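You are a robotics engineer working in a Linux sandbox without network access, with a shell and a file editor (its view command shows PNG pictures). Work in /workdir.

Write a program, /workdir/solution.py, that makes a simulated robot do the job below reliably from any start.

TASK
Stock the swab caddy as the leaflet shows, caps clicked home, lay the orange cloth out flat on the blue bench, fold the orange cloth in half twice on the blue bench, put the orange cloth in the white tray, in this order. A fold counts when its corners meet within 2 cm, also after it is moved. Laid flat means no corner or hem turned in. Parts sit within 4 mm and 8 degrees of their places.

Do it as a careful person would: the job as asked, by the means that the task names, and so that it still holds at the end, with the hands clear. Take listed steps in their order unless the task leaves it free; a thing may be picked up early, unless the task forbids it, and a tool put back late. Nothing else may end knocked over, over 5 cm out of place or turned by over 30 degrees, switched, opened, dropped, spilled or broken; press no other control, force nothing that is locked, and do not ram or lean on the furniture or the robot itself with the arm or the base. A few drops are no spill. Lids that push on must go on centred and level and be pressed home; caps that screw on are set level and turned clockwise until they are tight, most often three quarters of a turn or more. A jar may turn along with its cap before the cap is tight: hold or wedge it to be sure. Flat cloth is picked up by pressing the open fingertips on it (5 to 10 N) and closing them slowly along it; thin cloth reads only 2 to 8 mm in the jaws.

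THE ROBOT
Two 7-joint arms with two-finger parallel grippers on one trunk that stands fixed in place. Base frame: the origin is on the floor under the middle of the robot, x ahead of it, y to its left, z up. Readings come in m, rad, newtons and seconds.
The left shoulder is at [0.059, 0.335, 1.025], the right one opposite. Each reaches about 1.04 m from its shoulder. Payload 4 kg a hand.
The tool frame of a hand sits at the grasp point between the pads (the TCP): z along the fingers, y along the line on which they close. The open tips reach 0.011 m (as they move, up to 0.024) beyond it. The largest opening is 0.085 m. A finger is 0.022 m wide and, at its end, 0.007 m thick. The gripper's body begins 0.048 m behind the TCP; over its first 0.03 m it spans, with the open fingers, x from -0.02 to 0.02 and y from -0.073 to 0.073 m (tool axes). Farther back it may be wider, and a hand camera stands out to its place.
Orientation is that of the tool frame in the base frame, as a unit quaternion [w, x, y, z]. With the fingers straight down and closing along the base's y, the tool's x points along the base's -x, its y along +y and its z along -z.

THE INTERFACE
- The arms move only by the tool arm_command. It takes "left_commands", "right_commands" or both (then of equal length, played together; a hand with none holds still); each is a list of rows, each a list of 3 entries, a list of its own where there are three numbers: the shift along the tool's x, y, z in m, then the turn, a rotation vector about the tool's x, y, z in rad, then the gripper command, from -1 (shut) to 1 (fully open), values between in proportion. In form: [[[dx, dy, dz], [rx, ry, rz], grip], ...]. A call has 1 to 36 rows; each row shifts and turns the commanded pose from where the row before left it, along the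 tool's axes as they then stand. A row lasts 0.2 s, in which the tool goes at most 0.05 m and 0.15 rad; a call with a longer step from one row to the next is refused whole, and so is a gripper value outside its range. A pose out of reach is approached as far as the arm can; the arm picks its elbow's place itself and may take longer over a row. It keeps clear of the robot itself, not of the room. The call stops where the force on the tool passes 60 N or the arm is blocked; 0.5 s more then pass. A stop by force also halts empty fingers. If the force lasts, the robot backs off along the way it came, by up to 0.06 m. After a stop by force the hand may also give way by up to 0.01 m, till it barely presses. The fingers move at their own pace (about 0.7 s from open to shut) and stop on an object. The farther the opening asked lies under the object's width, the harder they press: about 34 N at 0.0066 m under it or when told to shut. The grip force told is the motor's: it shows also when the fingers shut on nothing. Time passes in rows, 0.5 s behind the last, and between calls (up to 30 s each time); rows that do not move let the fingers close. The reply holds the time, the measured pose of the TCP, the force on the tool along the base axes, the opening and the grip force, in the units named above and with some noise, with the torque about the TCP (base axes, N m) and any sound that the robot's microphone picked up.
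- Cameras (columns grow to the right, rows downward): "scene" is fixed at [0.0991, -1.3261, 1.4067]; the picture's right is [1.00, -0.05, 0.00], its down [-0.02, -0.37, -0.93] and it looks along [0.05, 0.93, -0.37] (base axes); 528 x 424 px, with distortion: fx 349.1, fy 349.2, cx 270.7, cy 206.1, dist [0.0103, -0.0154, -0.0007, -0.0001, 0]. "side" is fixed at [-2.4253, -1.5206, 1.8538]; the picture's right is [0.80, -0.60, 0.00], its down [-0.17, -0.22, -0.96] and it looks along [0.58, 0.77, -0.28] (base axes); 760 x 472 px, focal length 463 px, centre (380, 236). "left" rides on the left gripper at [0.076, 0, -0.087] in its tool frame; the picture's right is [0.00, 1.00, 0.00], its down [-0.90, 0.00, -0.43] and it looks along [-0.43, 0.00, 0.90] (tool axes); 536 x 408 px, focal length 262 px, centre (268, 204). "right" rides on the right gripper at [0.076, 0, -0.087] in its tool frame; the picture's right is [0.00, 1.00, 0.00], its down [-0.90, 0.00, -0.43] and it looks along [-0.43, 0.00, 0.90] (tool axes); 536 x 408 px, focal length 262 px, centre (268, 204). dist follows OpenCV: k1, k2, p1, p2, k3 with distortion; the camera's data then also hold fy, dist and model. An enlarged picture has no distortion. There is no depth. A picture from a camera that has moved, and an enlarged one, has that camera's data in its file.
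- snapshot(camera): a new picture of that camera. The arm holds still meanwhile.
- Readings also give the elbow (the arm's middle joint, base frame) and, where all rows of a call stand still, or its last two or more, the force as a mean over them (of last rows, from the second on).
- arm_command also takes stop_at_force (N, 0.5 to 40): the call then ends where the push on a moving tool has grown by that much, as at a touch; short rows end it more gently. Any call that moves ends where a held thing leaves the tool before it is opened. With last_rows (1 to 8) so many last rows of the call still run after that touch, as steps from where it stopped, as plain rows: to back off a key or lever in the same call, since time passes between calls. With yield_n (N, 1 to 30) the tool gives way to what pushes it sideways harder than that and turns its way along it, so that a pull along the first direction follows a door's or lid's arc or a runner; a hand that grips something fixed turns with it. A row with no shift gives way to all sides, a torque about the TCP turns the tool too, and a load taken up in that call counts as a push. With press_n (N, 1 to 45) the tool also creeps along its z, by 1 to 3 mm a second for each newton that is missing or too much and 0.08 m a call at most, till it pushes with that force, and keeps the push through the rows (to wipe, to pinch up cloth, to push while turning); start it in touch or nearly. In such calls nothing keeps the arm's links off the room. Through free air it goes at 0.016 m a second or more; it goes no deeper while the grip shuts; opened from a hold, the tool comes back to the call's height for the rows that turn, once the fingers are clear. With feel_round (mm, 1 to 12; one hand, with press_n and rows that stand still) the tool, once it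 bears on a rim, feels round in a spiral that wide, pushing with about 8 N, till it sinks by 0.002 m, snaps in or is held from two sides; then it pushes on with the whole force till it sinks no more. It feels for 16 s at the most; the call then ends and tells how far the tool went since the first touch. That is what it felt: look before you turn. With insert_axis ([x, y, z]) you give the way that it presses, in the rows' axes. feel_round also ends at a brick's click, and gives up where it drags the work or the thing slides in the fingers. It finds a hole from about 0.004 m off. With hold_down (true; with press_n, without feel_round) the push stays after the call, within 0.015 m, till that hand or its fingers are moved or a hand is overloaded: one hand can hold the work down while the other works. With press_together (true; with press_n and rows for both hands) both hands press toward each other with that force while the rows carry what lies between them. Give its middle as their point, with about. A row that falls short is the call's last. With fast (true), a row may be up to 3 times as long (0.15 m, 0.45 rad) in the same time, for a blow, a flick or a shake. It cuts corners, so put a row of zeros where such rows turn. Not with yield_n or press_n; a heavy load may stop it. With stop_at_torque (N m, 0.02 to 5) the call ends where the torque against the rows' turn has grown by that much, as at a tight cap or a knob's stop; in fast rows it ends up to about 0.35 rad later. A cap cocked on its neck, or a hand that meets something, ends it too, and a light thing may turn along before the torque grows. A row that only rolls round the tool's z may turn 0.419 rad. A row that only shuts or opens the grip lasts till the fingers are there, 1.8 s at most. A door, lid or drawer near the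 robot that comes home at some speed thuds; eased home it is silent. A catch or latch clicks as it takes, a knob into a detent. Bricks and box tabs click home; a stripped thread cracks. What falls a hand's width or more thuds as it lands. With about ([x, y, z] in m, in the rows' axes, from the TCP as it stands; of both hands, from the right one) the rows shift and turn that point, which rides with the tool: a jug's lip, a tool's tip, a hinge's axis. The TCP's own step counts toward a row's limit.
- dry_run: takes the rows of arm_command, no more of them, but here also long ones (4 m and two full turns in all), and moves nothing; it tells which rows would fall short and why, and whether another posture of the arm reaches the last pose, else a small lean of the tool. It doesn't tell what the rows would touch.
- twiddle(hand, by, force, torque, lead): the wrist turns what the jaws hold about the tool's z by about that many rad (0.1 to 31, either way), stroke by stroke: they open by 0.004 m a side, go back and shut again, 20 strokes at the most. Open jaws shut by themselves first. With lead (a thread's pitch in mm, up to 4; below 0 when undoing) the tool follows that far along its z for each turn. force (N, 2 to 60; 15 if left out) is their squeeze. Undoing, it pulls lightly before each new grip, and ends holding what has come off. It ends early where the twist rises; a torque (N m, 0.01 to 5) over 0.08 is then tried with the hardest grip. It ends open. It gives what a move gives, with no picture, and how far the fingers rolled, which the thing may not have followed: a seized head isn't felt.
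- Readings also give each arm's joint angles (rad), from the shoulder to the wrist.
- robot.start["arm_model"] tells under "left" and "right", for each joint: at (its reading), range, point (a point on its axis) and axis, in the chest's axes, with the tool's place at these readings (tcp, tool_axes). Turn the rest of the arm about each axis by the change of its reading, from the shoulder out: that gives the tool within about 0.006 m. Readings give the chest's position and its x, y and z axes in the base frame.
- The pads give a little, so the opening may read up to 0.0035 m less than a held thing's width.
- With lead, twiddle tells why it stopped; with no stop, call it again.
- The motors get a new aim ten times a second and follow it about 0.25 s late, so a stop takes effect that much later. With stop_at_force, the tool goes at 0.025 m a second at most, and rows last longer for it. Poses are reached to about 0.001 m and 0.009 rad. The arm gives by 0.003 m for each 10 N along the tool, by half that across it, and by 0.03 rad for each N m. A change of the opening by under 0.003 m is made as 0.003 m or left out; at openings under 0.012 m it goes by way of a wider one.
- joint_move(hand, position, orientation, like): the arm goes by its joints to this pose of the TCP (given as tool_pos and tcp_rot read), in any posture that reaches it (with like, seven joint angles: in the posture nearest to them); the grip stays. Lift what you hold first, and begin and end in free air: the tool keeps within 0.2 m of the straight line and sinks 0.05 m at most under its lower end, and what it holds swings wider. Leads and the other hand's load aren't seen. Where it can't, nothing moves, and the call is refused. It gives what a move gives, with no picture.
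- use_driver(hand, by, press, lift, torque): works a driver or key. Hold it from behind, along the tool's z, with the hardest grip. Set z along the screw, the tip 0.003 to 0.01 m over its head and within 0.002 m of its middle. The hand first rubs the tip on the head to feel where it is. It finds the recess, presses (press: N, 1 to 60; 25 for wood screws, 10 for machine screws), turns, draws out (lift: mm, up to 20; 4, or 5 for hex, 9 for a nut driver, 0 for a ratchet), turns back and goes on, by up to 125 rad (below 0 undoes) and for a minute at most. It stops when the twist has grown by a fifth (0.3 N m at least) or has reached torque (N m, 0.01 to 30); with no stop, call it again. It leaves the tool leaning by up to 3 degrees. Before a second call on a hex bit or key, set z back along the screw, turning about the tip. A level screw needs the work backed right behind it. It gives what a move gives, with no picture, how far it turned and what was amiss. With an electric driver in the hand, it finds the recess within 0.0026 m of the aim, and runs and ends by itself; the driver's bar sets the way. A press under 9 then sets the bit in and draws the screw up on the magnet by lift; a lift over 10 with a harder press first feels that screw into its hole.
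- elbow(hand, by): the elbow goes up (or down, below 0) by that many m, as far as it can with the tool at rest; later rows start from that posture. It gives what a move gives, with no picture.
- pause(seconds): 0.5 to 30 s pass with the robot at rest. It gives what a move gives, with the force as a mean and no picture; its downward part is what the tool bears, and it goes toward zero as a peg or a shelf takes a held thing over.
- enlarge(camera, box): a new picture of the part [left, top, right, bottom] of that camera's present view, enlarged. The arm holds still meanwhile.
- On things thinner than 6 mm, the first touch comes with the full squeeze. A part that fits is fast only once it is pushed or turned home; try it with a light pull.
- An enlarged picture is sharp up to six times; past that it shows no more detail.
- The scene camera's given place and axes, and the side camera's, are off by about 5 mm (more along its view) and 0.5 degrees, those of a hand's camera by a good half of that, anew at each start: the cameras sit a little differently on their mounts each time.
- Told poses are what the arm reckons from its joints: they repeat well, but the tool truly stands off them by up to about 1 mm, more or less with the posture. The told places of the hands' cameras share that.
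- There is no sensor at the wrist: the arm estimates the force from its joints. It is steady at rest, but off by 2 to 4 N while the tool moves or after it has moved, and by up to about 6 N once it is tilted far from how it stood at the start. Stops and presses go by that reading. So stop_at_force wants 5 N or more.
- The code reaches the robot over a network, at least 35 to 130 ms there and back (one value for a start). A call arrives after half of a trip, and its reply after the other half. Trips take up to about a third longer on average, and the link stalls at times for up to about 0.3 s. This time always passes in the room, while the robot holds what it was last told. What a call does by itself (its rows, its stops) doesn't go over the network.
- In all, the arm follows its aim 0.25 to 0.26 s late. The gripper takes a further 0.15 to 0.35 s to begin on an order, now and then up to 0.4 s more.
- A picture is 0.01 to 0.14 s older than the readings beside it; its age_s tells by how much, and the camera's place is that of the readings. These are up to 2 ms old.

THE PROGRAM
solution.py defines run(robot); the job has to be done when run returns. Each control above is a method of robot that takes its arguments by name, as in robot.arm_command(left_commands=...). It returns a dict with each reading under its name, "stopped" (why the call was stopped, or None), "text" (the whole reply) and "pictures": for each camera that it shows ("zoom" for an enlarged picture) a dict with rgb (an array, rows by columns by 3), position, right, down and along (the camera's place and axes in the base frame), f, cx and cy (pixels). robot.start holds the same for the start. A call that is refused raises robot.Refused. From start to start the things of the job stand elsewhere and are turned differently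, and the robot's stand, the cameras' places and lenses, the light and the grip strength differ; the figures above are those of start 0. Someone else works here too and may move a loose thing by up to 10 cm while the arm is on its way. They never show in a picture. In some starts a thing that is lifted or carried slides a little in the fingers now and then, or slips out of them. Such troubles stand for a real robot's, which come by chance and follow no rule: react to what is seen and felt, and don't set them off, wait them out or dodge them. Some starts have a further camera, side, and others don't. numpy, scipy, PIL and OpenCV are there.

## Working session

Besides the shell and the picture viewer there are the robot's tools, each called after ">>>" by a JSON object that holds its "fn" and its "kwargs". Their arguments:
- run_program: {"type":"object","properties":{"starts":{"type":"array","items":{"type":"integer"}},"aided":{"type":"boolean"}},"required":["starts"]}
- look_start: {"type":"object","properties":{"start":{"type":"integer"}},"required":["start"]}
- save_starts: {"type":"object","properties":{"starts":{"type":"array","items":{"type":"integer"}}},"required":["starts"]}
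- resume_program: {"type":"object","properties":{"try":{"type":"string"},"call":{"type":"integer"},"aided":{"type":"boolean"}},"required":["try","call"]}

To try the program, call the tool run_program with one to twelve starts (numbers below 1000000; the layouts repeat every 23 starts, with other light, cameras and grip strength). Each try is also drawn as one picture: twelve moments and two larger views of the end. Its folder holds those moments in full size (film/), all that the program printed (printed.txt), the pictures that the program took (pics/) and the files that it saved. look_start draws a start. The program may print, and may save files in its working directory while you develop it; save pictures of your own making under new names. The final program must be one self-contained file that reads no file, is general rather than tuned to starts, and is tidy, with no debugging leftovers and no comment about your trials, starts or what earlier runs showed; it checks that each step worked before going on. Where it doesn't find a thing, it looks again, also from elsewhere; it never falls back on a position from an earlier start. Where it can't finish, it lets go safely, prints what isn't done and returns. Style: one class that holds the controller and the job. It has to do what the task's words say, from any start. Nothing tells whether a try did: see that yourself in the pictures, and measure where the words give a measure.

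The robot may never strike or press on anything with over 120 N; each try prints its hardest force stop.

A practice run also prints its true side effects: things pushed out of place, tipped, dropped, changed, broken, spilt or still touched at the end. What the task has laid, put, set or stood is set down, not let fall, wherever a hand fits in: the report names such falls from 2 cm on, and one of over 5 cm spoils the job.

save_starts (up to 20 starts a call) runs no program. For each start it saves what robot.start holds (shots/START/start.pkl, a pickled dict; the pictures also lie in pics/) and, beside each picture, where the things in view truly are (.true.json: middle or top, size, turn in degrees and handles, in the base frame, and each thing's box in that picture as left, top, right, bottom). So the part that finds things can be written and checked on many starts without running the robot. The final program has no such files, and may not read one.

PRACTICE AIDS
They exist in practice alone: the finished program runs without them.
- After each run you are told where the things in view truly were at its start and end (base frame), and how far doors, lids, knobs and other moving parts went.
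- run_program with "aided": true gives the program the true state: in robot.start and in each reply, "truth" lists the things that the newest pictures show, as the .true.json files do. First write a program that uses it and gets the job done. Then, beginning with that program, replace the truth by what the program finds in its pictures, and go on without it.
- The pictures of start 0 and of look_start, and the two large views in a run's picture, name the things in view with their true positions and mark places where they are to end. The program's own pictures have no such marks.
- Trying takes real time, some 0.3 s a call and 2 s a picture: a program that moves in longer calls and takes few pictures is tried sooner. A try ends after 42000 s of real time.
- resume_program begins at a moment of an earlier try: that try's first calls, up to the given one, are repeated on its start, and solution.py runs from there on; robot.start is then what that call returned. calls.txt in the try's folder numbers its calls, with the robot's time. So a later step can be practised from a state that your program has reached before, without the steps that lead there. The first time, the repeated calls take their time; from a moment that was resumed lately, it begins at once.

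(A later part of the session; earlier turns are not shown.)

```bash
cd /workdir && cat src/2_caddy.py
```

```text
# ---------------------------------------------------------------- the caddy and its parts

# The caddy in its own frame: x to its back, y to its left, origin in the middle of its top.
CADDY_HALF = (0.038, 0.098)
CADDY_HEIGHT = 0.034
HOLE_DEPTH = 0.028
HOLES = {
    "spray": (0.0, 0.068, 0.0192),
    "left tube": (0.014, 0.016, 0.0096),
    "right tube": (0.014, -0.030, 0.0096),
    "torch": (0.014, -0.076, 0.011),
    "vial": (-0.021, -0.007, 0.011),
    "brush": (-0.022, -0.053, 0.0073),
}
BOARD_MIDDLE = (-0.1, 0.0)
BOARD_HALF = (0.15, 0.125)
BOARD_THICKNESS = 0.008
SPARE_ROWS = (-0.2, 0.19, 0.22)
CAP_BORE = 0.0104

# Each part along its axis, from its foot up. grasp and width: where it is held and how wide it is there;
# seat and mouth: the heights over the hole's floor at which its foot ends and enters; host: the part it caps;
# holder: the height of the fixture it stands in; rims: (height, radius) of the circles that show from above;
# clarity: the least that its rims stand out;
# bands: (from, to, radius, colour, whether its upper end shows that colour); flanks: bands that show once it lies.
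PARTS = {
    "spray": SimpleNamespace(
        length=0.102, grasp=0.062, width=0.036, seat=0.0, mouth=HOLE_DEPTH, host=None, holder=0.0,
        rims=3 * [(0.074, 0.018)] + [(0.079, 0.011), (0.1, 0.007)], clarity=0.09,
        bands=[(0.0, 0.082, 0.018, "white", True)], flanks=[(0.087, 0.101, 0.007, "white", True)]),
    "cap": SimpleNamespace(
        length=0.029, grasp=0.020, width=0.027, seat=0.078, mouth=0.102, host="spray", holder=0.0,
        rims=[(0.0285, 0.0134)], clarity=0.3,
        bands=[(0.0, 0.029, 0.0134, "blue", True)], flanks=[]),
    "brush": SimpleNamespace(
        length=0.101, grasp=0.062, width=0.013, seat=0.0, mouth=HOLE_DEPTH, host=None, holder=0.0,
        rims=[], clarity=0.0,
        bands=[(0.0, 0.070, 0.0065, "green", False), (0.082, 0.101, 0.006, "white", True)], flanks=[]),
    "swab": SimpleNamespace(
        length=0.076, grasp=0.068, width=0.018, seat=0.019, mouth=0.075, host="tube", holder=0.05,
        rims=[(0.076, 0.0089)], clarity=0.3,
        bands=[(0.056, 0.076, 0.009, "red", True)], flanks=[(0.003, 0.05, 0.0012, "pale", False)]),
    "vial": SimpleNamespace(
        length=0.056, grasp=0.050, width=0.023, seat=0.0, mouth=HOLE_DEPTH, host=None, holder=0.0,
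        rims=[(0.0555, 0.0114)], clarity=0.23,
        bands=[(0.0, 0.044, 0.010, "purple", False), (0.045, 0.056, 0.0114, "white", True)], flanks=[]),
    "torch": SimpleNamespace(
        length=0.085, grasp=0.074, width=0.027, seat=0.0, mouth=HOLE_DEPTH, host=None, holder=0.0,
        rims=[(0.084, 0.0134), (0.085, 0.0112)], clarity=0.3,
        bands=[(0.0, 0.084, 0.011, "black", False), (0.085, 0.085, 0.011, "white", True)],
        flanks=[(0.068, 0.084, 0.0168, "black", False)]),
    "tube": SimpleNamespace(
        length=0.075, grasp=0.063, width=0.017, seat=0.0, mouth=HOLE_DEPTH, host=None, holder=0.02,
        rims=[(0.075, 0.0085), (0.075, 0.0066)], clarity=0.21,
        bands=[(0.052, 0.068, 0.0087, "white", False)], flanks=[(0.001, 0.048, 0.008, "pale", False)]),
}
NUDGES = 0.001 * np.array([(0, 0), (0, 0), (1.5, 0), (-1.5, 0), (0, 1.5), (0, -1.5), (3, 0), (-3, 0)])
LEAFLET = [("tube", "left tube"), ("tube", "right tube"), ("swab", "left tube"), ("swab", "right tube"),
           ("spray", "spray"), ("cap", "spray"), ("torch", "torch"), ("vial", "vial"), ("brush", "brush")]


def from_caddy(caddy, points):
    """Points of the caddy's top in the base frame; caddy is its x, y, z and yaw in degrees."""
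    c, s = heading(caddy[3])
    return at_height(np.asarray(points, float)[..., :2] @ [[c, s], [-s, c]] + caddy[:2], caddy[2])


def to_caddy(caddy, points):
    c, s = heading(caddy[3])
    return (points[..., :2] - caddy[:2]) @ [[c, -s], [s, c]]


def on_ground(caddy, points):
    """These points set down on the caddy, on its board or on the bench."""
    local = to_caddy(caddy, points)
    off_caddy, off_board = (np.abs(local) > CADDY_HALF).any(-1), (np.abs(local - BOARD_MIDDLE) > BOARD_HALF).any(-1)
    return at_height(points, caddy[2] - CADDY_HEIGHT * off_caddy - BOARD_THICKNESS * off_board)


def yellow_mask(rgb):
    r, g, b = np.moveaxis(rgb.astype(np.float32) + 1, -1, 0)
    return (np.minimum(r, g) - b > 0.25 * np.maximum(r, g)) & (g > 0.76 * r) & (r > 0.8 * g) & (g > 90)


def caddy_edges():
    """Points on the edges of the caddy's top, and the way out of the yellow at each."""
    points, normals = [], []
    for axis in (0, 1):
        along = np.eye(2)[1 - axis]
        for normal in (np.eye(2)[axis], -np.eye(2)[axis]):
            for t in np.arange(0.012 - CADDY_HALF[1 - axis], CADDY_HALF[1 - axis] - 0.01, 0.004):
                points.append(normal * CADDY_HALF[axis] + along * t)
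                normals.append(normal)
            for t in (-0.004, 0.0, 0.004):
                points.append(HOLES["brush"][:2] + normal * HOLES["brush"][2] + along * t)
                normals.append(-normal)
    ring = heading(np.arange(0, 360, 15))
    for name, (x, y, radius) in HOLES.items():
        if name != "brush":
            points.extend([x, y] + radius * ring)
            normals.extend(-ring)
    return np.array(points), np.array(normals)


def rough_caddy(view, heights):
    """The caddy's pose from the yellow patch that has its shape at one of these heights, or None."""
    mask = yellow_mask(view.rgb)
    labels, count = ndimage.label(cv2.morphologyEx(np.uint8(mask), cv2.MORPH_CLOSE, np.ones((5, 5))))
    points, normals = caddy_edges()
    shifts = at_height(grid(*[np.arange(-0.014, 0.0141, 0.002)] * 2)[:, None], 0.0)
    best_score, best = 0.3, None
    for label in np.flatnonzero(np.bincount(labels.ravel())[1:] > 500) + 1:
        rows, columns = np.nonzero(labels == label)
        bright = mask * view.rgb[..., :2].sum(-1, dtype=np.float32)
        top = cv2.GaussianBlur(ramp(bright / np.percentile(bright[rows, columns] + 1, 70), 0.7, 0.95), (0, 0), 1.0)
        for z in heights:
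            middle, (a, b), angle = cv2.minAreaRect(np.float32(on_plane(view, np.c_[columns, rows] + 0.5, z)[:, :2]))
            if abs(max(a, b) - 2 * CADDY_HALF[1]) > 0.02 or abs(min(a, b) - 2 * CADDY_HALF[0]) > 0.04:
                continue
            for yaw in angle + 90 * (a > b) + grid([0, 180], np.arange(-4, 5, 2)).sum(1):
                pose = np.r_[middle, z, (yaw + 180) % 360 - 180]
                inner, outer = (sample(view, top, from_caddy(pose, points + k * normals) + shifts)
                                for k in (-0.0025, 0.0025))
                scores = np.nan_to_num(inner - outer).mean(1)
                if scores.max() > best_score:
                    best_score, best = scores.max(), pose + np.r_[shifts[scores.argmax(), 0], 0]
    return best


def seen_caddy_edges(view, caddy, span):
    """Where the caddy's edges show in the picture: their indices and pixels."""
    points, normals = caddy_edges()
    steps = np.linspace(-span, span, 25)
    lines = from_caddy(caddy, points[:, None] + steps[:, None] * normals[:, None])
    colours = sample(view, view.rgb, lines)
    inner = sample(view, np.float32(yellow_mask(view.rgb)), lines[:, 0]) > 0.9
    change = length(colours - colours[:, :3].mean(1, keepdims=True))
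    slope = ndimage.gaussian_filter1d(np.nan_to_num(change), 1.5, axis=1, order=1, mode="nearest")
    slope *= np.exp(-0.5 * (steps / span) ** 2)
    weight = np.maximum(slope - 0.7 * slope.max(1, keepdims=True), 0) + 1e-9
    offset = weight @ steps / weight.sum(1)
    good = inner & np.isfinite(change).all(1) & (np.nan_to_num(change).max(1) > 25) & (np.abs(offset) < 0.8 * span)
    return np.flatnonzero(good), project(view, from_caddy(caddy, points + offset[:, None] * normals))[good]


def fit_caddy(pictures, caddy, mount, fit_mount=False, fit_height=False):
    """The caddy's pose and the camera's mount that fit the pictures best, and the share of edges that agree."""
    points, normals = caddy_edges()
    state = np.r_[caddy, mount]
    free = np.r_[True, True, fit_height, True, [fit_mount] * 6]
    scale = np.r_[0.003, 0.003, 0.003, 1.0, [0.003] * 3, [0.005] * 3]
    tolerance = 0.0005 * np.sqrt(len(points))

    def residuals(values):
        state[free] = values * scale[free]
        misses = [0.4 * state[4:] / scale[4:]]
        for picture, (index, pixels) in zip(pictures, found):
            local = to_caddy(state, on_plane(view_of(picture, state[4:]), pixels, state[2]))
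            misses.append(((local - points[index]) * normals[index]).sum(1) / tolerance)
        return np.concatenate(misses)

    for span in (0.007, 0.005, 0.003, 0.002):
        found = [seen_caddy_edges(view_of(picture, state[4:]), state[:4], span) for picture in pictures]
        fit = least_squares(residuals, state[free] / scale[free], loss="soft_l1", f_scale=0.0005 / tolerance)
        misses = residuals(fit.x)[6:] * tolerance
    return state[:4], state[4:], np.sum(np.abs(misses) < 0.001) / (len(points) * len(pictures))


def board_grey(view, caddy):
    """The colour of the grey board in front of the caddy."""
    spots = from_caddy(caddy, grid(np.arange(-0.23, -0.06, 0.005), np.arange(-0.1, 0.1, 0.005)))
    return np.nanmedian(sample(view, view.rgb, spots - CADDY_HEIGHT * UP), 0)


def colour_maps(view, grey):
    """How well each pixel fits each colour name, given the colour that the board has in the picture."""
    r, g, b = np.moveaxis(cv2.GaussianBlur(np.float32(view.rgb), (0, 0), 0.7) / np.float32(grey) + 0.02, -1, 0)
    top, warm = np.maximum(np.maximum(r, g), b), np.minimum(r, g)
    lit = ramp(top, 0.2, 0.35)
    least = np.minimum(r, b)
    around = cv2.medianBlur(np.uint8(np.clip(120 * least, 90, 255)), 101) / 120
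    return {
        "white": ramp(warm + 1.5 * np.clip(warm - b, -0.05, 0.2), 1.15, 1.4) * ramp(b / r, 0.62, 0.72),
        "pale": ramp(least / around, 1.05, 1.15),
        "black": ramp(top, 0.7, 0.5),
        "red": ramp((r - g) / r, 0.2, 0.4) * ramp((g - b) / r, 0.2, 0.1) * ramp((r - b) / r, 0.1, 0.3) * lit,
        "blue": ramp((b - r) / b, 0.48, 0.62) * ramp((b - g) / b, 0.15, 0.28) * lit,
        "purple": ramp((np.minimum(r, b) - g) / top, 0.05, 0.15) * ramp(b / r, 0.9, 1.1) * lit,
        "green": ramp((g - np.maximum(r, b)) / g, 0.1, 0.25) * lit,
    }


def colour_scores(views, kind, feet, axes, lying):
    """How well the pictures show this part's colours inside its outline and not outside, for each trial pose."""
    def mean(colour, points):
        return np.nan_to_num(sample(view, view.maps[colour], np.array(points))).mean(0)

    total, weights = 0.0, 0.0
    for view in views:
        sight = unit(view.position - feet - PARTS[kind].grasp * axes)
        across = unit(np.cross(axes, sight + 1e-4))
        facing, upward = np.cross(across, axes), np.cross(sight, across)
        cosine = (axes * sight).sum(-1)
        for low, high, radius, colour, shows in PARTS[kind].bands + lying * PARTS[kind].flanks:
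            side_area = 2 * radius * (high - low) * length(np.cross(axes, sight))
            end_area = np.pi * radius ** 2 * np.maximum(cosine, 0) * shows
            side = mean(colour, [feet + t * axes + radius * (c * across + s * facing)
                                 for t in low + (high - low) * np.array([0.1, 0.5, 0.9])
                                 for c, s in heading([45, 90, 135])])
            end = mean(colour, [feet + high * axes + 0.8 * radius * (c * across + s * facing)
                                for c, s in heading(np.arange(0, 360, 45))]) if shows else 0.0
            outside = mean(colour, [feet + t * axes + radius * (c * across - s * np.sign(cosine)[:, None] * facing)
                                    + 0.003 * (c * across + s * upward)
                                    for t, first in ((high, 0), (low, 180))
                                    for c, s in heading(first + np.arange(0, 181, 45))])
            area = side_area + end_area + 1e-9
            total = total + np.sqrt(area) * ((side * side_area + end * end_area) / area - outside)
            weights = weights + np.sqrt(area)
    return total / weights


def find_part(views, kind, spots, lying, bearings=(0, 360)):
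    """The pose on one of these spots, upright or lying within these bearings, that fits the pictures best."""
    part = PARTS[kind]
    bands = part.bands[:1] if lying else part.bands
    middle = lying * (bands[0][0] + bands[0][1]) / 2
    spots = spots + lying * part.width / 2 * UP
    presence = sum(np.nan_to_num(sample(view, view.maps[colour], spots + (not lying) * (low + high) / 2 * UP))
                   for view in views for low, high, _, colour, _ in bands)
    spots = spots[np.argsort(-presence, kind="stable")[:300 if lying else 1500]]
    for spacing in (15, 2):
        axes = at_height(heading(np.arange(*bearings, spacing)), 0.0) if lying else UP[None]
        feet, axes = (spots[:, None] - middle * axes).reshape(-1, 3), np.tile(axes, (len(spots), 1))
        scores = colour_scores(views, kind, feet, axes, lying)
        spots = spots[np.argsort(-scores.reshape(len(spots), -1).max(1))[:16]]
    ticks = np.arange(-2, 3)
    dx, dy, turn = (t.ravel() for t in np.meshgrid(ticks, ticks, ticks if lying else [0]))
    for step in (0.002, 0.001):
        keep = np.argsort(-scores)[:8]
        centres = (feet[keep] + middle * axes[keep])[:, None] + step * np.c_[dx, dy, 0 * dx]
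        axes = unit(axes[keep][:, None] + (30 * step * turn)[:, None] * np.cross(UP, axes[keep])[:, None])
        feet, axes = (centres - middle * axes).reshape(-1, 3), axes.reshape(-1, 3)
        scores = colour_scores(views, kind, feet, axes, lying)
    best = scores > scores.max() - 0.01
    best &= (length(feet - feet[scores.argmax()]) < 0.01) & (axes @ axes[scores.argmax()] > 0.95)
    return SimpleNamespace(kind=kind, foot=feet[best].mean(0), axis=unit(axes[best].mean(0)), lying=lying,
                           score=scores.max())


def find_askew(views, kind, spots):
    """The pose at any tilt and height over these spots that fits the pictures best."""
    low, high, _, colour, _ = PARTS[kind].bands[0]
    points = (spots[:, None] + np.outer(np.arange(0.008, 0.07, 0.004), UP)).reshape(-1, 3)
    presence = sum(np.nan_to_num(sample(view, view.maps[colour], points)) for view in views)
    chance = np.random.default_rng(0)
    centres = points[chance.choice(np.argsort(-presence)[:400], 6000)]
    axes = unit(chance.normal(size=centres.shape))
    for spread in (0.004, 0.003, 0.002, 0.0015, 0.001, 0.0):
        scores = colour_scores(views, kind, centres - (low + high) / 2 * axes, axes, True)
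        keep = np.argsort(-scores)[:30].repeat(30)
        shifts, turns = chance.normal(0.0, spread, (2, len(keep), 3))
        centres, axes = centres[keep] + shifts, unit(axes[keep] + 60 * turns)
    return SimpleNamespace(kind=kind, foot=centres[0] - (low + high) / 2 * axes[0], axis=axes[0], lying=True,
                           score=scores.max())


def is_askew(thing):
    """Whether a fallen part leans on something or stands on its head."""
    return thing.lying and abs(thing.axis[2]) > 0.25


def find_loose(views, kind, spots):
    """The part as it stands, lies or leans on one of these spots, or None."""
    trials = [find_part(views, kind, spots, lying) for lying in (False, True)]
    thing = max(trials, key=lambda trial: trial.score - 0.1 * trial.lying)
    if kind != "cap":
        other = find_askew(views, kind, spots)
        if is_askew(other) and other.axis[2] < 0.97 and other.score > max(trial.score for trial in trials) + 0.1:
            thing = other
    return thing if thing.score - 0.1 * thing.lying > 0.35 else None


def plane_across(axis):
    across = unit(np.cross(axis, [0.6, 0.8, 0.001]))
    return np.array([across, np.cross(axis, across)])


def body_points(kind, foot, axis, start=0.0, margin=0.0):
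    """Points on the cylinder that encloses a part, from a height on its axis to its top."""
    ring = (PARTS[kind].width / 2 + margin) * heading(np.arange(0, 360, 30)) @ plane_across(axis)
    return np.concatenate([foot + t * axis + ring for t in np.linspace(start - margin, PARTS[kind].length + margin, 6)])


def blank_out(view, kind, foot, axis):
    """Clears a part that has been identified from the picture's colour maps."""
    start = PARTS[kind].bands[0][0] * max(axis[2], 0.0)
    outline = cv2.convexHull(np.int32(project(view, body_points(kind, foot, axis, start, 0.003))))
    for image in view.maps.values():
        cv2.fillConvexPoly(image, outline, 0)


def circle_contrast(view, circles, feet, axes, angles):
    """How clearly these circles of a nearly upright part stand out in the picture, for each trial pose."""
    image = np.log(cv2.GaussianBlur(np.float32(view.rgb), (0, 0), 0.8) + 20)
    ring = at_height(heading(angles), 0.0)
    ring = ring - (axes @ ring.T)[..., None] * UP
    score = 0.0
    for height, radius in circles:
        centres = (feet + height * axes)[:, None]
        inner, outer = (sample(view, image, centres + (radius + k) * ring) for k in (-0.0004, 0.0004))
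        contrast = length(np.nan_to_num(inner - outer))
        score = score + (contrast / (contrast + 0.06)).mean(1) / len(circles)
    return score


def find_rim(view, kind, foot, span):
    """An upright part's foot near this one, from the circles at its top; None if they do not show."""
    usual = None
    for reach, step in ((span, 0.0007), (0.0007, 0.00015)):
        feet = foot + at_height(grid(*[np.arange(-reach, reach + 1e-6, step)] * 2), 0.0)
        scores = circle_contrast(view, PARTS[kind].rims, feet, UP[None], np.arange(0, 360, 10))
        foot, usual = feet[scores.argmax()], usual or np.median(scores)
    return foot if scores.max() - usual > PARTS[kind].clarity else None


def find_held(view, kind, foot, forward):
    """The foot and axis of a part that hangs in the fingers; a swab, taken from a wide holder, may lean forward."""
    part = PARTS[kind]
    seen = find_rim(view, kind, foot, 0.007)
    if seen is None or kind != "swab":
        return foot if seen is None else seen, UP
    top = seen + part.length * UP
    tips = np.radians(np.arange(-8, 8.1, 0.25))
    axes = np.outer(np.sin(tips), forward) + np.outer(np.cos(tips), UP)
    height, _, radius, *_ = part.bands[0]
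    scores = circle_contrast(view, [(height, radius)], top - part.length * axes, axes,
                             bearing(forward) + np.arange(-50, 51, 5))
    axis = axes[np.argmax(scores - 0.7 * np.abs(tips))]
    return top - part.length * axis, axis


def brightness(view):
    return np.log(cv2.GaussianBlur(np.float32(view.rgb).sum(-1), (0, 0), 0.8) + 20)


def grain_of(view, top, near):
    """The axis of a lying cylinder, along which the shade on its top stays the same; the sense nearest to this one."""
    ticks = np.arange(-0.006, 0.0061, 0.001)
    shades = np.nan_to_num(sample(view, brightness(view), top + at_height(grid(ticks, ticks), 0.0)))
    slopes = np.reshape(np.gradient(shades.reshape(len(ticks), -1)), (2, -1))
    axis = at_height(np.linalg.eigh(slopes @ slopes.T)[1][:, 0], 0.0)
    return axis if axis @ near > 0 else -axis


def shows_bore(view, end, axis):
    """Whether this end of the cap shows the dark circle of its bore."""
    centres = (end + grid(*[np.arange(-0.004, 0.0041, 0.0003)] * 2) @ plane_across(axis))[:, None]
    ring = heading(np.arange(0, 360, 10)) @ plane_across(axis)
    inner, outer = (sample(view, brightness(view), centres + (CAP_BORE + k) * ring) for k in (-0.0005, 0.0005))
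    return np.median(np.nan_to_num(outer - inner), 1).max() > 0.2
```

```bash
cd /workdir && cat src/1_geometry.py src/4_robot.py src/9_end.py; cat build.sh res.py x_res.py
```

```text
"""Stocks the swab caddy, lays the orange cloth flat, folds it twice and puts it in the tray."""
from types import SimpleNamespace

import cv2
import numpy as np
from scipy import ndimage
from scipy.optimize import least_squares
from scipy.spatial.transform import Rotation

STEPS = ("stock the swab caddy", "lay the cloth flat", "fold it once", "fold it again", "put it in the tray")
HANDS = ("left", "right")
SIDE = {"left": 1.0, "right": -1.0}
UP = np.array([0.0, 0.0, 1.0])
FINGERS_DOWN = Rotation.from_euler("x", np.pi)
ELBOW_UP = [-0.1, 0.5, -0.6, 1.4, 0.3, 1.1, -0.5]
WRIST_FLIPPED = [-0.8, 0.5, -1.3, 1.7, -2.6, -1.2, 1.0]
ELBOW_SWING = 30
WRIST_BEHIND_TCP = 0.3095
WRIST_REACH = 0.722
WRIST_NEAREST = 0.253
CAMERA_IN_TOOL = np.array([0.076, 0.0, -0.087])
CAMERA_PITCH = 25.5
FULL_OPENING = 0.085
TOUCH_FORCE = 6.0


class Unfinished(Exception):
    """A step that could not be completed."""


class Setback(Exception):
    """A move with the cloth that went wrong, after which the cloth is put down and looked at anew."""


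# ---------------------------------------------------------------- geometry

def heading(degrees):
    angle = np.radians(degrees)
    return np.stack([np.cos(angle), np.sin(angle)], -1)


def bearing(vector):
    return float(np.degrees(np.arctan2(vector[1], vector[0])))


def length(vector):
    return np.linalg.norm(vector, axis=-1)


def unit(vector):
    return vector / (length(vector)[..., None] + 1e-12)


def at_height(xy, z):
    xy = np.asarray(xy, float)[..., :2]
    return np.concatenate([xy, np.broadcast_to(z, xy.shape[:-1])[..., None]], -1)


def grid(xs, ys):
    return np.stack(np.meshgrid(xs, ys, indexing="ij"), -1).reshape(-1, 2)


def ramp(value, low, high):
    return np.clip((value - low) / (high - low), 0.0, 1.0)


def attitude(spin, lean=0.0, toward=None):
    """A hand's attitude: its spin about the vertical and the lean of its fingers along x and y, in degrees."""
    return np.r_[spin, lean * heading(spin if toward is None else toward)]


def spin_along(direction, hand="left", flipped=False):
    """The spin that turns the camera's side of the hand this way, within what the wrist can turn."""
    least = -40 if flipped else -205
    return SIDE[hand] * ((SIDE[hand] * bearing(direction) - least) % 360 + least)


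def turned(vector, degrees):
    c, s = heading(degrees)
    return np.asarray(vector)[..., :2] @ [[c, s], [-s, c]]


def angle_between(first, second):
    return (bearing(second) - bearing(first) + 180) % 360 - 180


def rotation_of(angles):
    lean = Rotation.from_rotvec([angles[2], -angles[1], 0.0], degrees=True)
    return lean * Rotation.from_euler("z", angles[0], degrees=True) * FINGERS_DOWN


def attitude_of(rotation):
    fingers = rotation.apply(UP)
    lean = np.degrees(np.arctan2(length(fingers[:2]), -fingers[2])) * heading(bearing(fingers))
    upright = Rotation.from_rotvec([lean[1], -lean[0], 0.0], degrees=True).inv() * rotation
    return np.r_[bearing(upright.apply([1.0, 0.0, 0.0])), lean]


def shoulder(hand):
    return np.array([0.059, 0.335 * SIDE[hand], 1.025])


def overreach(hand, position, angles):
    """By how much this pose lies beyond the arm's reach; below zero if it is within."""
    return length(position - WRIST_BEHIND_TCP * rotation_of(angles).apply(UP) - shoulder(hand)) - WRIST_REACH


def within_reach(hand, position, angles):
    """This pose, with the fingers leaned outward as far as the arm needs to reach it."""
    outward = np.r_[0.0, unit((position - shoulder(hand))[:2])]
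    trials = [angles + extra * outward for extra in range(0, 60, 2)]
    return position, next((trial for trial in trials if overreach(hand, position, trial) < -0.005), trials[-1])


def fingertip_depth(opening):
    """How far the fingertips stand beyond the TCP at this opening."""
    return np.sqrt(0.0575 ** 2 - (opening / 2 - 0.0057) ** 2) - 0.033


def fingertips_at(spot, angles):
    """The pose in which the lowest edge of the shut fingertips lies on this spot."""
    rotation = rotation_of(angles)
    edge = -0.011 * np.clip(10 * rotation.apply([1.0, 0.0, 0.0])[2], -1, 1)
    return spot - rotation.apply([edge, 0.0, fingertip_depth(0.0)]), angles


def hand_points(opening):
    """Points on the fingers, the gripper's body and its camera, in the tool frame."""
    half, tip = opening / 2, fingertip_depth(opening)
    profile = np.array([(0.011, half + 0.0075, tip), (0.011, half + 0.0075, tip - 0.018),
                        (0.011, half + 0.014, tip - 0.022), (0.0135, half + 0.016, tip - 0.037),
                        (0.0135, half + 0.031, tip - 0.048), (0.02, 0.069, -0.068), (0.02, 0.069, -0.09)])
    points = []
    for x, y, z in np.linspace(profile[:-1], profile[1:], 4).reshape(-1, 3):
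        ys = np.linspace(half if z > tip - 0.045 else 0.0, y, 3)
        points.append(at_height(grid([-x, 0.0, x], np.r_[ys, -ys]), z))
    for z in np.arange(-0.07, -0.32, -0.025):
        points.append(at_height((0.04 if z > -0.14 else 0.05) * heading(np.arange(0, 360, 30)), z))
    for z in (-0.11, -0.077):
        points.append(at_height(grid([0.056, 0.076, 0.096], np.linspace(-0.045, 0.045, 5)), z))
    return np.concatenate(points)


def clearance(points, obstacles):
    """The least distance of these points from upright cylinders, given as rows of x, y, radius and top."""
    beside = length(points[:, None, :2] - obstacles[:, :2]) - obstacles[:, 2]
    return np.maximum(beside, points[:, 2:] - obstacles[:, 3]).min()


def viewpoint(target, angles, distance, row):
    """The TCP position from which a hand's camera sees the target at this distance and picture row."""
    pitch = np.radians(CAMERA_PITCH) + np.arctan((row - 204) / 262)
    return target - rotation_of(angles).apply(CAMERA_IN_TOOL + distance * np.array([-np.sin(pitch), 0, np.cos(pitch)]))


# ---------------------------------------------------------------- pictures

def view_of(picture, mount):
    """A picture with its camera's place, corrected by the shift and turn of the camera on its mount."""
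    axes = np.array([picture["right"], picture["down"], picture["along"]], float).T
    return SimpleNamespace(
        picture=picture, rgb=picture["rgb"], f=picture["f"], centre=np.array([picture["cx"], picture["cy"]]),
        position=np.array(picture["position"]) + axes @ mount[:3],
        axes=axes @ Rotation.from_rotvec(mount[3:]).as_matrix())


def project(view, points):
    local = (np.asarray(points) - view.position) @ view.axes
    return view.centre + view.f * local[..., :2] / np.maximum(local[..., 2:], 1e-3)


def on_plane(view, pixels, z):
    rays = at_height((np.asarray(pixels, float) - view.centre) / view.f, 1.0) @ view.axes.T
    return view.position + rays * ((z - view.position[2]) / rays[..., 2])[..., None]


def sample(view, image, points):
    """The image's values where these points show; nan outside it."""
    if image.ndim == 3:
        return np.stack([sample(view, image[..., c], points) for c in range(image.shape[2])], -1)
    pixels = project(view, points) - 0.5
    return ndimage.map_coordinates(image, [pixels[..., 1], pixels[..., 0]], np.float32, order=1, cval=np.nan)


def above_fingers(view, gap=0.0):
    """A mask of the picture that leaves out the hand's own fingers, but for this gap between them."""
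    rows, columns = (np.indices(view.rgb.shape[:2]) - view.centre[::-1, None, None]) / view.f
    return (rows < 0.12) | (np.abs(columns) < gap)


class Job:
    """The controller of both arms and the job that they do."""

    def __init__(self, robot):
        self.robot = robot
        self.state = robot.start
        self.opening = {hand: FULL_OPENING for hand in HANDS}
        self.mount = {hand: np.zeros(6) for hand in HANDS}
        self.steps_done = 0
        self.clicked = False
        self.caddy = None
        self.grey = None
        self.bench = None
        self.loose = []
        self.holders = []
        self.spare = []
        self.stocked = []
        self.held = None
        self.tray = None
        self.front = None
        self.lead = 0.0
        self.spreads = []
        self.flipped = dict.fromkeys(HANDS, False)

    # ------------------------------------------------------------ moving

    def pose(self, hand):
        w, x, y, z = self.state[hand + "_tcp_rot"]
        spin, *lean = attitude_of(Rotation.from_quat([x, y, z, w]))
        spin = spin_along(heading(spin), hand, self.flipped[hand])
        return np.array(self.state[hand + "_tool_pos"]), np.r_[spin, lean]

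    def row(self, hand, shift=(0, 0, 0), turn=(0, 0, 0)):
        grip = float(np.clip(2 * self.opening[hand] / FULL_OPENING - 1, -1, 1))
        return [[float(value) for value in shift], [float(value) for value in turn], grip]

    def play(self, rows, **options):
        """Plays the rows of one or both hands; False if the call was stopped."""
        for first in range(0, len(next(iter(rows.values()))), 36):
            commands = {hand + "_commands": rows[hand][first:first + 36] for hand in rows}
            self.state = self.robot.arm_command(**commands, **options)
            self.clicked = self.clicked or "snap" in str(self.state.get("heard"))
            if self.state["stopped"]:
                return False
        return True

    def move_both(self, *stages, step=0.04, **options):
        """Moves through stages, each of which gives some hands a position and an attitude."""
        poses = {hand: self.pose(hand) for stage in stages for hand in stage}
        rows = {hand: [] for hand in poses}
        for stage in stages:
            goals = {**poses, **stage}
            count = max(max(length(np.subtract(goals[hand][0], poses[hand][0])) / step,
                            length(goals[hand][1] - poses[hand][1]) / min(7.5, 250 * step), 1) for hand in poses)
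            count = int(np.ceil(count))
            for hand in poses:
                shift = np.subtract(goals[hand][0], poses[hand][0]) / count
                turns = [rotation_of(angles) for angles in np.linspace(poses[hand][1], goals[hand][1], count + 1)]
                rows[hand] += [self.row(hand, before.inv().apply(shift), (before.inv() * after).as_rotvec())
                               for before, after in zip(turns, turns[1:])]
            poses = goals
        return self.play(rows, **options)

    def reach(self, *stages, **options):
        """Moves through stages one by one; a setback if a hand does not get there or the cloth that it holds slips."""
        holding = [hand for hand in HANDS if self.has_cloth(hand)]
        for stage in stages:
            for hand, (_, angles) in stage.items():
                if max(length(angles[1:]), length(self.pose(hand)[1][1:])) > 28:
                    self.splay(hand)
            for _ in range(2):
                self.move_both(stage, **options)
                if not all(self.has_cloth(hand) for hand in holding):
                    raise Setback("the cloth slipped")
                if all(length(self.pose(hand)[0] - position) < 0.008 for hand, (position, _) in stage.items()):
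                    break
            else:
                raise Setback("a hand did not get to its place")

    def splay(self, hand):
        """Swings the elbow outward, so that the wrist does not pass through straight as the fingers lean forward."""
        position, angles = self.pose(hand)
        line = unit(position - WRIST_BEHIND_TCP * rotation_of(angles).apply(UP) - shoulder(hand))
        arm, top = (way - (way @ line) * line for way in (self.state[hand + "_elbow"] - shoulder(hand), UP))
        drop = arm[2] - heading(ELBOW_SWING)[0] * length(arm) * length(top)
        if drop > 0.012 and SIDE[hand] * np.cross(arm, top) @ line > 0:
            self.state = self.robot.elbow(hand=hand, by=-float(drop))

    def move(self, hand, *poses, **options):
        return self.move_both(*[{hand: pose} for pose in poses], **options)

    def shift(self, hand, offset, **options):
        position, angles = self.pose(hand)
        return self.move(hand, (position + offset, angles), **options)

    def feel(self, hand, position, angles, force=TOUCH_FORCE):
        """Moves slowly toward a pose; False if the hand met something on the way."""
        return self.move(hand, (position, angles), step=0.005, stop_at_force=force)

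    def travel(self, hand, position, angles, over):
        """Goes to a pose by way of a height that clears whatever stands on the bench."""
        here, now = self.pose(hand)
        way = [within_reach(hand, at_height(point, over), turn)
               for point, turn in ((here, now), (position, angles)) if point[2] < over - 0.005]
        return self.move(hand, *way, (position, angles))

    def set_opening(self, hands, opening):
        self.opening.update({hand: opening for hand in hands})
        self.play({hand: [self.row(hand)] for hand in hands})

    def get_ready(self, hand, flipped=False):
        """Brings the hand before its shoulder, its camera ahead or, with the wrist flipped, outward."""
        position, angles = [0.48, 0.3 * SIDE[hand], 1.02], attitude(60 * SIDE[hand] * flipped, 10, 0)
        x, y, z, w = rotation_of(angles).as_quat().tolist()
        for _ in range(2):
            try:
                self.state = self.robot.joint_move(hand=hand, position=position, orientation=[w, x, y, z],
                                                   like=WRIST_FLIPPED if flipped else ELBOW_UP)
                self.flipped[hand] = flipped
                return
            except self.robot.Refused:
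                self.move(hand, (position + 0.05 * UP, angles))

    def park(self, *hands, flipped=True):
        """Takes the hands up and back before their shoulders."""
        poses = {hand: self.pose(hand) for hand in hands}
        low = {hand: within_reach(hand, at_height(position, self.bench + 0.22), angles)
               for hand, (position, angles) in poses.items() if position[2] < self.bench + 0.2}
        if low:
            self.move_both(low)
        for hand in hands:
            self.get_ready(hand, flipped)

    # ------------------------------------------------------------ looking

    def look(self, hand, target=None, radius=None):
        """A picture from the hand at rest, enlarged around the target if there is one."""
        self.state = self.robot.pause(seconds=0.5)
        if target is None:
            return view_of(self.robot.snapshot(camera=hand)["pictures"][hand], self.mount[hand])
        position, angles = self.pose(hand)
        local = rotation_of(angles).inv().apply(target - position) - CAMERA_IN_TOOL
        c, s = heading(CAMERA_PITCH)
        depth = local @ [-s, 0, c]
        half = np.clip(262 * radius / depth, 34, 204) * np.array([536 / 408, 1])
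        middle = np.clip([268, 204] + 262 * np.array([local[1], local @ [-c, 0, -s]]) / depth, half, [536, 408] - half)
        box = [int(round(value)) for value in np.r_[middle - half, middle + half]]
        return view_of(self.robot.enlarge(camera=hand, box=box)["pictures"]["zoom"], self.mount[hand])


    # ------------------------------------------------------------ the job

    def give_up(self):
        """Sets down whatever the hands still hold."""
        self.put_down()
        for hand in HANDS:
            if self.opening[hand] == 0 and self.state[hand + "_opening"] > 0.005:
                position, angles = self.pose(hand)
                self.feel(hand, at_height(position, self.bench), angles)
                self.release(hand)

    def run(self):
        try:
            self.stock_caddy()
            self.do_cloth()
        except (Unfinished, self.robot.Refused) as reason:
            print(f"Not done: {', '.join(STEPS[self.steps_done:])} ({reason})")
            self.give_up()
        if self.bench is not None:
            self.park(*HANDS)


def run(robot):
    Job(robot).run()
#!/bin/bash
# build.sh           -> clean solution.py
# build.sh dev [x.py] -> with the logging harness (and an experiment file)
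cd /workdir; cat src/[0-9]*.py > src/lib.py
if [ "$1" = dev ]; then cat src/lib.py src/dev.py $2 > solution.py; else cp src/lib.py solution.py; fi
python3 -m py_compile solution.py && wc -l solution.py
# res.py RUN CALL N -> harness that goes on stocking N steps with the job's state of that moment
import sys,glob,pickle
run,call,n=sys.argv[1],int(sys.argv[2]),int(sys.argv[3])
f=[f for f in sorted(glob.glob(f'runs/{run}/*.pkl')) if int(f.split('/')[-1][:4])>=call][0]
J=pickle.load(open(f,'rb'))['job']; J['loose']=[]; J.setdefault('spare',[])
open('x_res.py','w').write(f'''
def main(job):
    vars(job).update(_pk.loads({pickle.dumps(J)!r}))
    for kind,hole in [s for s in LEAFLET if s not in job.stocked][:{n}]:
        if not any(job.stock_part('left',kind,hole) for _ in range(12)): raise Unfinished(kind)
        job.stocked.append((kind,hole))
def after_survey(r,job,*a):
    for t in job.robot.truth or []:
        if t.get('tilt',0)>20 and t['name']!='die brush': note('TRUE lying',t['name'],t['centre'],t['yaw'],t['tilt'])
DEV.update(main=main,after_survey=after_survey); DEV['quiet']|={{'best_hold','is_free'}}
'''); print(f,J['stocked'])

def main(job):
    vars(job).update(_pk.loads(b'\x80\x04\x95\xc0\x06\x00\x00\x00\x00\x00\x00}\x94(\x8c\x07opening\x94}\x94(\x8c\x04left\x94G?\x99\x99\x99\x99\x99\x99\x99\x8c\x05right\x94G?\xb5\xc2\x8f\\(\xf5\xc3u\x8c\x05mount\x94}\x94(h\x03\x8c\x16numpy._core.multiarray\x94\x8c\x0c_reconstruct\x94\x93\x94\x8c\x05numpy\x94\x8c\x07ndarray\x94\x93\x94K\x00\x85\x94C\x01b\x94\x87\x94R\x94(K\x01K\x06\x85\x94h\n\x8c\x05dtype\x94\x93\x94\x8c\x02f8\x94\x89\x88\x87\x94R\x94(K\x03\x8c\x01<\x94NNNJ\xff\xff\xff\xffJ\xff\xff\xff\xffK\x00t\x94b\x89C0{\xd5\x87\x02\xd2\xfaW\xbf?\\\xbb\xa8\n\xc1I?\x8b\x05\xd3\xfa\x19\xc7s\xbf\xb3\xab:\xdd2\x83u\xbf\xf8h\xcd-Q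 \x86\xbfZ0\x8b=\xf1\xc8x\xbf\x94t\x94bh\x04h\th\x0cK\x00\x85\x94h\x0e\x87\x94R\x94(K\x01K\x06\x85\x94h\x16\x89C0\xfej+\xb7\xe3\x03w\xbfX+\xe6;\xe9ik?\x9e\xf1\x00\xf7/\xfdY\xbfs\x18+\x0e\xcb\xa25\xbf\x92\xa3\x96\x07\xfc!3\xbf\xdc\xa4\xe58\xd3\x16F\xbf\x94t\x94bu\x8c\nsteps_done\x94K\x00\x8c\x07clicked\x94\x89\x8c\x05caddy\x94h\th\x0cK\x00\x85\x94h\x0e\x87\x94R\x94(K\x01K\x04\x85\x94h\x16\x89C \xb0R\xa9^/\xf1\xe9?.\xd2\x94^\xd8\x93\xd2?tf\xec\x18\xb7\x02\xe9?[\x07f\xc5a\xc1\xa4\xbf\x94t\x94b\x8c\x04grey\x94h\th\x0cK\x00\x85\x94h\x0e\x87\x94R\x94(K\x01K\x03\x85\x94h\x13\x8c\x02f4\x94\x89\x88\x87\x94R\x94(K\x03h\x17NNNJ\xff\xff\xff\xffJ\xff\xff\xff\xffK\x00t\x94b\x89C\x0c\xa6S\xfbB\xd1\x8c\x05Cr6 C\x94t\x94b\x8c\x05bench\x94h\x07\x8c\x06scalar\x94\x93\x94h\x13\x8c\x02f8\x94\x89\x88\x87\x94R\x94(K\x03h\x17NNNJ\xff\xff\xff\xffJ\xff\xff\xff\xffK\x00t\x94bC\x08\x82\x93\x9e\xb6\xa6\xaa\xe7?\x94\x86\x94R\x94\x8c\x05loose\x94]\x94\x8c\x07holders\x94]\x94(h\th\x0cK\x00\x85\x94h\x0e\x87\x94R\x94(K\x01K\x02\x85\x94h\x16\x89C\x10\xe6\x94\xba\xec\xa2\x04\xcb\xbf\xf9\xd1\x86\xbb\xc1A\xa1\xbf\x94t\x94bG?\xa9\x99\x99\x99\x99\x99\x9a\x86\x94h\th\x0cK\x00\x85\x94h\x0e\x87\x94R\x94(K\x01K\x02\x85\x94h\x16\x89C\x10b\t6b\xe4u\xca\xbf\'Gq\xa3x\x06\xb6\xbf\x94t\x94bG?\xa9\x99\x99\x99\x99\x99\x9a\x86\x94h\th\x0cK\x00\x85\x94h\x0e\x87\x94R\x94(K\x01K\x02\x85\x94h\x16\x89C\x10XG\x99>\x0b\xeb\xca\xbf\x9c}\x7f\x91\x9e\x01\xb6?\x94t\x94bG?\x94z\xe1G\xae\x14{\x86\x94h\th\x0cK\x00\x85\x94h\x0e\x87\x94R\x94(K\x01K\x02\x85\x94h\x16\x89C\x10\xf3\x97\x14\x87\xb2\xfa\xca\xbf\xe1\xc7\x1f\xef\x89\xe6\xa1?\x94t\x94bG?\x94z\xe1G\xae\x14{\x86\x94e\x8c\x05spare\x94h\th\x0cK\x00\x85\x94h\x0e\x87\x94R\x94(K\x01K\x1bK\x03\x86\x94h\x16\x89B\x88\x02\x00\x00S\xabcl\xef\xe4\xe2?"\xde\x16K1&\xb7?\x82\x93\x9e\xb6\xa6\xaa\xe7?\x02\x0bh\xf6T\xe6\xe2?\xc6\xbf\x1e\xbaN\xbf\xde?\x82\x93\x9e\xb6\xa6\xaa\xe7?rM-wp\xe6\xe2?p\x91\xe1\xeaiU\xe0?\x82\x93\x9e\xb6\xa6\xaa\xe7?\x06w\x9au\xc6\x88\xe3?v&P\x9c\x9e%\xb7?\x82\x93\x9e\xb6\xa6\xaa\xe7?\xb5\xd6\x9e\xff+\x8a\xe3?\xdc\x11m\x0e*\xbf\xde?\x82\x93\x9e\xb6\xa6\xaa\xe7?%\x19d\x80G\x8a\xe3?z\xba\x08\x95WU\xe0?\x82\x93\x9e\xb6\xa6\xaa\xe7?\xb8B\xd1~\x9d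,\xe4?\xccn\x89\xed\x0b%\xb7?\x82\x93\x9e\xb6\xa6\xaa\xe7?h\xa2\xd5\x08\x03.\xe4?\xf2c\xbbb\x05\xbf\xde?\x82\x93\x9e\xb6\xa6\xaa\xe7?\xd8\xe4\x9a\x89\x1e.\xe4?\x85\xe3/?EU\xe0?\x82\x93\x9e\xb6\xa6\xaa\xe7?k\x0e\x08\x88t\xd0\xe4?"\xb7\xc2>y$\xb7?\x82\x93\x9e\xb6\xa6\xaa\xe7?\x1bn\x0c\x12\xda\xd1\xe4?\x06\xb6\t\xb7\xe0\xbe\xde?\x82\x93\x9e\xb6\xa6\xaa\xe7?\x8b\xb0\xd1\x92\xf5\xd1\xe4?\x90\x0cW\xe92U\xe0?\x82\x93\x9e\xb6\xa6\xaa\xe7?\x1e\xda>\x91Kt\xe5?x\xff\xfb\x8f\xe6#\xb7?\x82\x93\x9e\xb6\xa6\xaa\xe7?\xce9C\x1b\xb1u\xe5?\x1c\x08X\x0b\xbc\xbe\xde?\x82\x93\x9e\xb6\xa6\xaa\xe7?>|\x08\x9c\xccu\xe5?\x9a5~\x93 U\xe0?\x82\x93\x9e\xb6\xa6\xaa\xe7?\xd0\xa5u\x9a"\x18\xe6?\xccG5\xe1S#\xb7?\x82\x93\x9e\xb6\xa6\xaa\xe7?\x80\x05z$\x88\x19\xe6?2Z\xa6_\x97\xbe\xde?\x82\x93\x9e\xb6\xa6\xaa\xe7?\xf0G?\xa5\xa3\x19\xe6?\xa5^\xa5=\x0eU\xe0?\x82\x93\x9e\xb6\xa6\xaa\xe7?\x83q\xac\xa3\xf9\xbb\xe6?"\x90n2\xc1"\xb7?\x82\x93\x9e\xb6\xa6\xaa\xe7?3\xd1\xb0-_\xbd\xe6?G\xac\xf4\xb3r\xbe\xde?\x82\x93\x9e\xb6\xa6\xaa\xe7?\xa3\x13v\xaez\xbd\xe6?\xb0\x87\xcc\xe7\xfbT\xe0?\x82\x93\x9e\xb6\xa6\xaa\xe7?6=\xe3\xac\xd0_\xe7?x\xd8\xa7\x83."\xb7?\x82\x93\x9e\xb6\xa6\xaa\xe7?\xe6\x9c\xe766a\xe7?\\\xfeB\x08N\xbe\xde?\x82\x93\x9e\xb6\xa6\xaa\xe7?V\xdf\xac\xb7Qa\xe7?\xba\xb0\xf3\x91\xe9T\xe0?\x82\x93\x9e\xb6\xa6\xaa\xe7?\xe9\x08\x1a\xb6\xa7\x03\xe8?\xce \xe1\xd4\x9b!\xb7?\x82\x93\x9e\xb6\xa6\xaa\xe7?\x98h\x1e@\r\x05\xe8?rP\x91\\)\xbe\xde?\x82\x93\x9e\xb6\xa6\xaa\xe7?\x08\xab\xe3\xc0(\x05\xe8?\xc5\xd9\x1a<\xd7T\xe0?\x82\x93\x9e\xb6\xa6\xaa\xe7?\x94t\x94b\x8c\x07stocked\x94]\x94(\x8c\x04tube\x94\x8c\tleft tube\x94\x86\x94hh\x8c\nright tube\x94\x86\x94e\x8c\x04held\x94h\th\x0cK\x00\x85\x94h\x0e\x87\x94R\x94(K\x01K\x02K\x03\x86\x94h\x16\x88C0\xdb89\x80\x9c\xfc\x96\xbfA0\'\xac\x90\xb0\xd5?ui\xf0\x19HHZ?\xa0\x11\x02U66x\xbf\xad\x18\xa3\xc2\xc2t\xb3?\xb9\x1d\x0e^\x0f\x1b\xee\xbf\x94t\x94b\x8c\x04tray\x94N\x8c\x05front\x94N\x8c\x04lead\x94G\x00\x00\x00\x00\x00\x00\x00\x00\x8c\x07spreads\x94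]\x94\x8c\x07flipped\x94}\x94(h\x03\x89h\x04\x89uu.'))
    for kind,hole in [s for s in LEAFLET if s not in job.stocked][:2]:
        if not any(job.stock_part('left',kind,hole) for _ in range(12)): raise Unfinished(kind)
        job.stocked.append((kind,hole))
def after_survey(r,job,*a):
    for t in job.robot.truth or []:
        if t.get('tilt',0)>20 and t['name']!='die brush': note('TRUE lying',t['name'],t['centre'],t['yaw'],t['tilt'])
DEV.update(main=main,after_survey=after_survey); DEV['quiet']|={'best_hold','is_free'}
```

```bash
cd /workdir && cat t20.py; echo ------; cat t19.py; echo -----; cat ed.py; echo ----; cat cs.sh cs2.sh lg.sh; ls runs | tail -30
```

```text
from t8 import *
for d,k,kind in (('runs/077_start202',1,'swab'),('runs/073_start105',2,'tube'),('runs/073_start104',1,'tube')):
    job,T=replay(d,surveys(d)[k]); print(d,[(t.kind,t.lying,is_askew(t)) for t in job.loose if t.lying])
    th=[t for t in job.loose if t.kind==kind and t.lying][0]; print(th)
    def aside(h,o,a):
        job.held=rotation_of(a).inv().apply([o.foot-job.hold_position(o,o.foot,o.axis,a),o.axis])
        f,b=job.spare_place(h,o,a); o.axis=rotation_of(b).apply(job.held[1]); o.foot=f; print('aside',o.kind,a,'->',f,b,o.axis)
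    job.move_aside=aside; job.draw_clear=lambda *a:print('draw')
    for k in range(5):
        p=job.plan_transfer('left',th,job.seat(kind,'left tube'),job.obstacles(th))
        if p: print(p); break
        job.make_room('left',th)
------
from t8 import *
names={'spray':'alcohol spray','cap':'spray cap','brush':'die brush','swab':'test swab','vial':'test strip vial','torch':'inspection torch','tube':'swab tube'}
def find_askew(views, kind, spots):
    """The pose at any tilt and height over these spots that fits the pictures best."""
    part = PARTS[kind]
    low, high, _, colour, _ = part.bands[0]
    middle = (low + high) / 2
    points = (spots[:, None] + np.outer(np.arange(0.008, 0.07, 0.004), UP)).reshape(-1, 3)
    presence = sum(np.nan_to_num(sample(view, view.maps[colour], points)) for view in views)
    chance = np.random.default_rng(0)
    centres = points[chance.choice(np.argsort(-presence)[:400], 6000)]
    axes = unit(chance.normal(size=centres.shape))
    for spread in (0.004, 0.003, 0.002, 0.0015, 0.001, 0.0):
        scores = colour_scores(views, kind, centres - middle * axes, axes, True)
        keep = np.argsort(-scores)[:30].repeat(30)
        centres, axes = centres[keep], axes[keep]
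        centres, axes = centres + spread * chance.normal(size=axes.shape), unit(axes + 60 * spread * chance.normal(size=axes.shape))
    return SimpleNamespace(kind=kind, foot=centres[0] - middle * axes[0], axis=axes[0], lying=True, score=scores.max())
_fp=lib.find_part; OUT=[]
def fp(views,kind,spots,lying,*a):
    r=_fp(views,kind,spots,lying,*a)
    if not lying: OUT.append([r])
    else: t=time.time(); OUT[-1]+=[r,find_askew(views,kind,spots),time.time()-t]
    return r
lib.find_part=fp
rows=[]
for d in sum([sorted(glob.glob(f'runs/{p}*')) for p in sys.argv[2:]],[]):
    if not glob.glob(d+'/log.txt'): continue
    for S in surveys(d)[1:int(sys.argv[1])]:
        if len(S)!=3: continue
        OUT.clear(); job,T=replay(d,S)
        for u,l,a,t in OUT:
            c=a.foot+PARTS[a.kind].length/2*a.axis; tr=min([t for t in T if t['name']==names[a.kind]],key=lambda t:length(c-t['centre']),default=None)
            std=max(u.score,l.score-0.1); tilt=np.degrees(np.arccos(a.axis[2]))
            rows.append((d[5:],S[0][:4],a.kind,u.score,l.score,a.score,tilt,tr and tr.get('tilt',0),tr and 1000*length(c-tr['centre']),t))
            if a.score>max(u.score,l.score)+0.1 or (tr and 10<tr.get('tilt',0)%90<80) or std<0.35: print('%s %s %s up %.2f ly %.2f askew %.2f tilt %.0f true %s err %s t %.1f'%(rows[-1][:8]+(tr and round(rows[-1][8]),t)))
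pickle.dump(rows,open('v/askew%s.pkl'%sys.argv[2],'wb')); print(len(rows))
-----
def sub(f,a,b):
    s=open('src/'+f).read(); assert s.count(a)==1,(f,s.count(a),a); open('src/'+f,'w').write(s.replace(a,b))
def between(f,a,b,new):
    s=open('src/'+f).read(); i=s.index(a); j=s.index(b,i+1) if b else len(s); open('src/'+f,'w').write(s[:i]+new+s[j:])
----
#!/bin/bash
# one line per attempt at a caddy step
for r in "$@"; do echo == $r; grep -E "NOTE dropped|TRUE lying|^ {0,2}> stock_part|^ +< (insert|is_home)|^ +> (move_aside|draw_clear)|^      +< take|Unfinished:|HEARD|STOP" runs/$r/log.txt | grep -v -e stop_at_force -e "lying die" | sed -E 's/ +/ /g; s/\{kind=([a-z]+) foot=\[ ?([0-9.]{5})[0-9]* +([-0-9.]{5}).*lying=(True|False).*/\1 \2 \3 \4/; s/ left//; s/^ (#[0-9]+) .*(HEARD|STOP)/\1 \2/; s/[<>] //; s/TRUE lying //; s/True/T/g; s/False/F/g' | cut -c1-70 | awk '/stock_part/{printf "\n%s:",$2;next} {printf "%s |",$0}'; echo; done
#!/bin/bash
# only the caddy steps with something unusual; also counts aims per insert
for r in "$@"; do ./cs.sh $r | grep -v -E "^[a-z]+: take T \|(#[0-9]+ HEARD snap \|)? insert T \| is_home T \|$" | grep -v '^$'; awk '/> insert/{k=$4; n=0} /> carry/{n++} /< insert/{printf "%s:%d ",substr(k,7),n} END{print ""}' runs/$r/log.txt; done
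#!/bin/bash
# lg.sh RUN from to : compact log by line numbers
sed -n "$2,$3p" runs/$1/log.txt | grep -v -E "= fit_caddy|track_caddy|^ +[<>] (come_down|let_go|tell|best_hold|locate|inspect)" | sed -E 's/^ +//; s/  +/ /g; s/\{kind=//g; s/ lying=False//g; s/axis=\[0\. 0\. 1\.\]//g; s/ left//; s/stopped in row ([0-9]+) \(left hand\):/r\1/; s/the force on the tool changed.*/touch/; s/ score=/ s=/g' | cut -c1-${4:-170}
074_start2
074_start3
074_start4
075_start10
075_start103
075_start104
075_start105
075_start5
075_start6
075_start7
075_start8
075_start9
076_start200
076_start201
076_start202
076_start203
076_start204
076_start205
076_start206
076_start207
076_start208
076_start209
076_start210
076_start211
077_start200
077_start201
077_start202
077_start208
077_start209
078_start202
```

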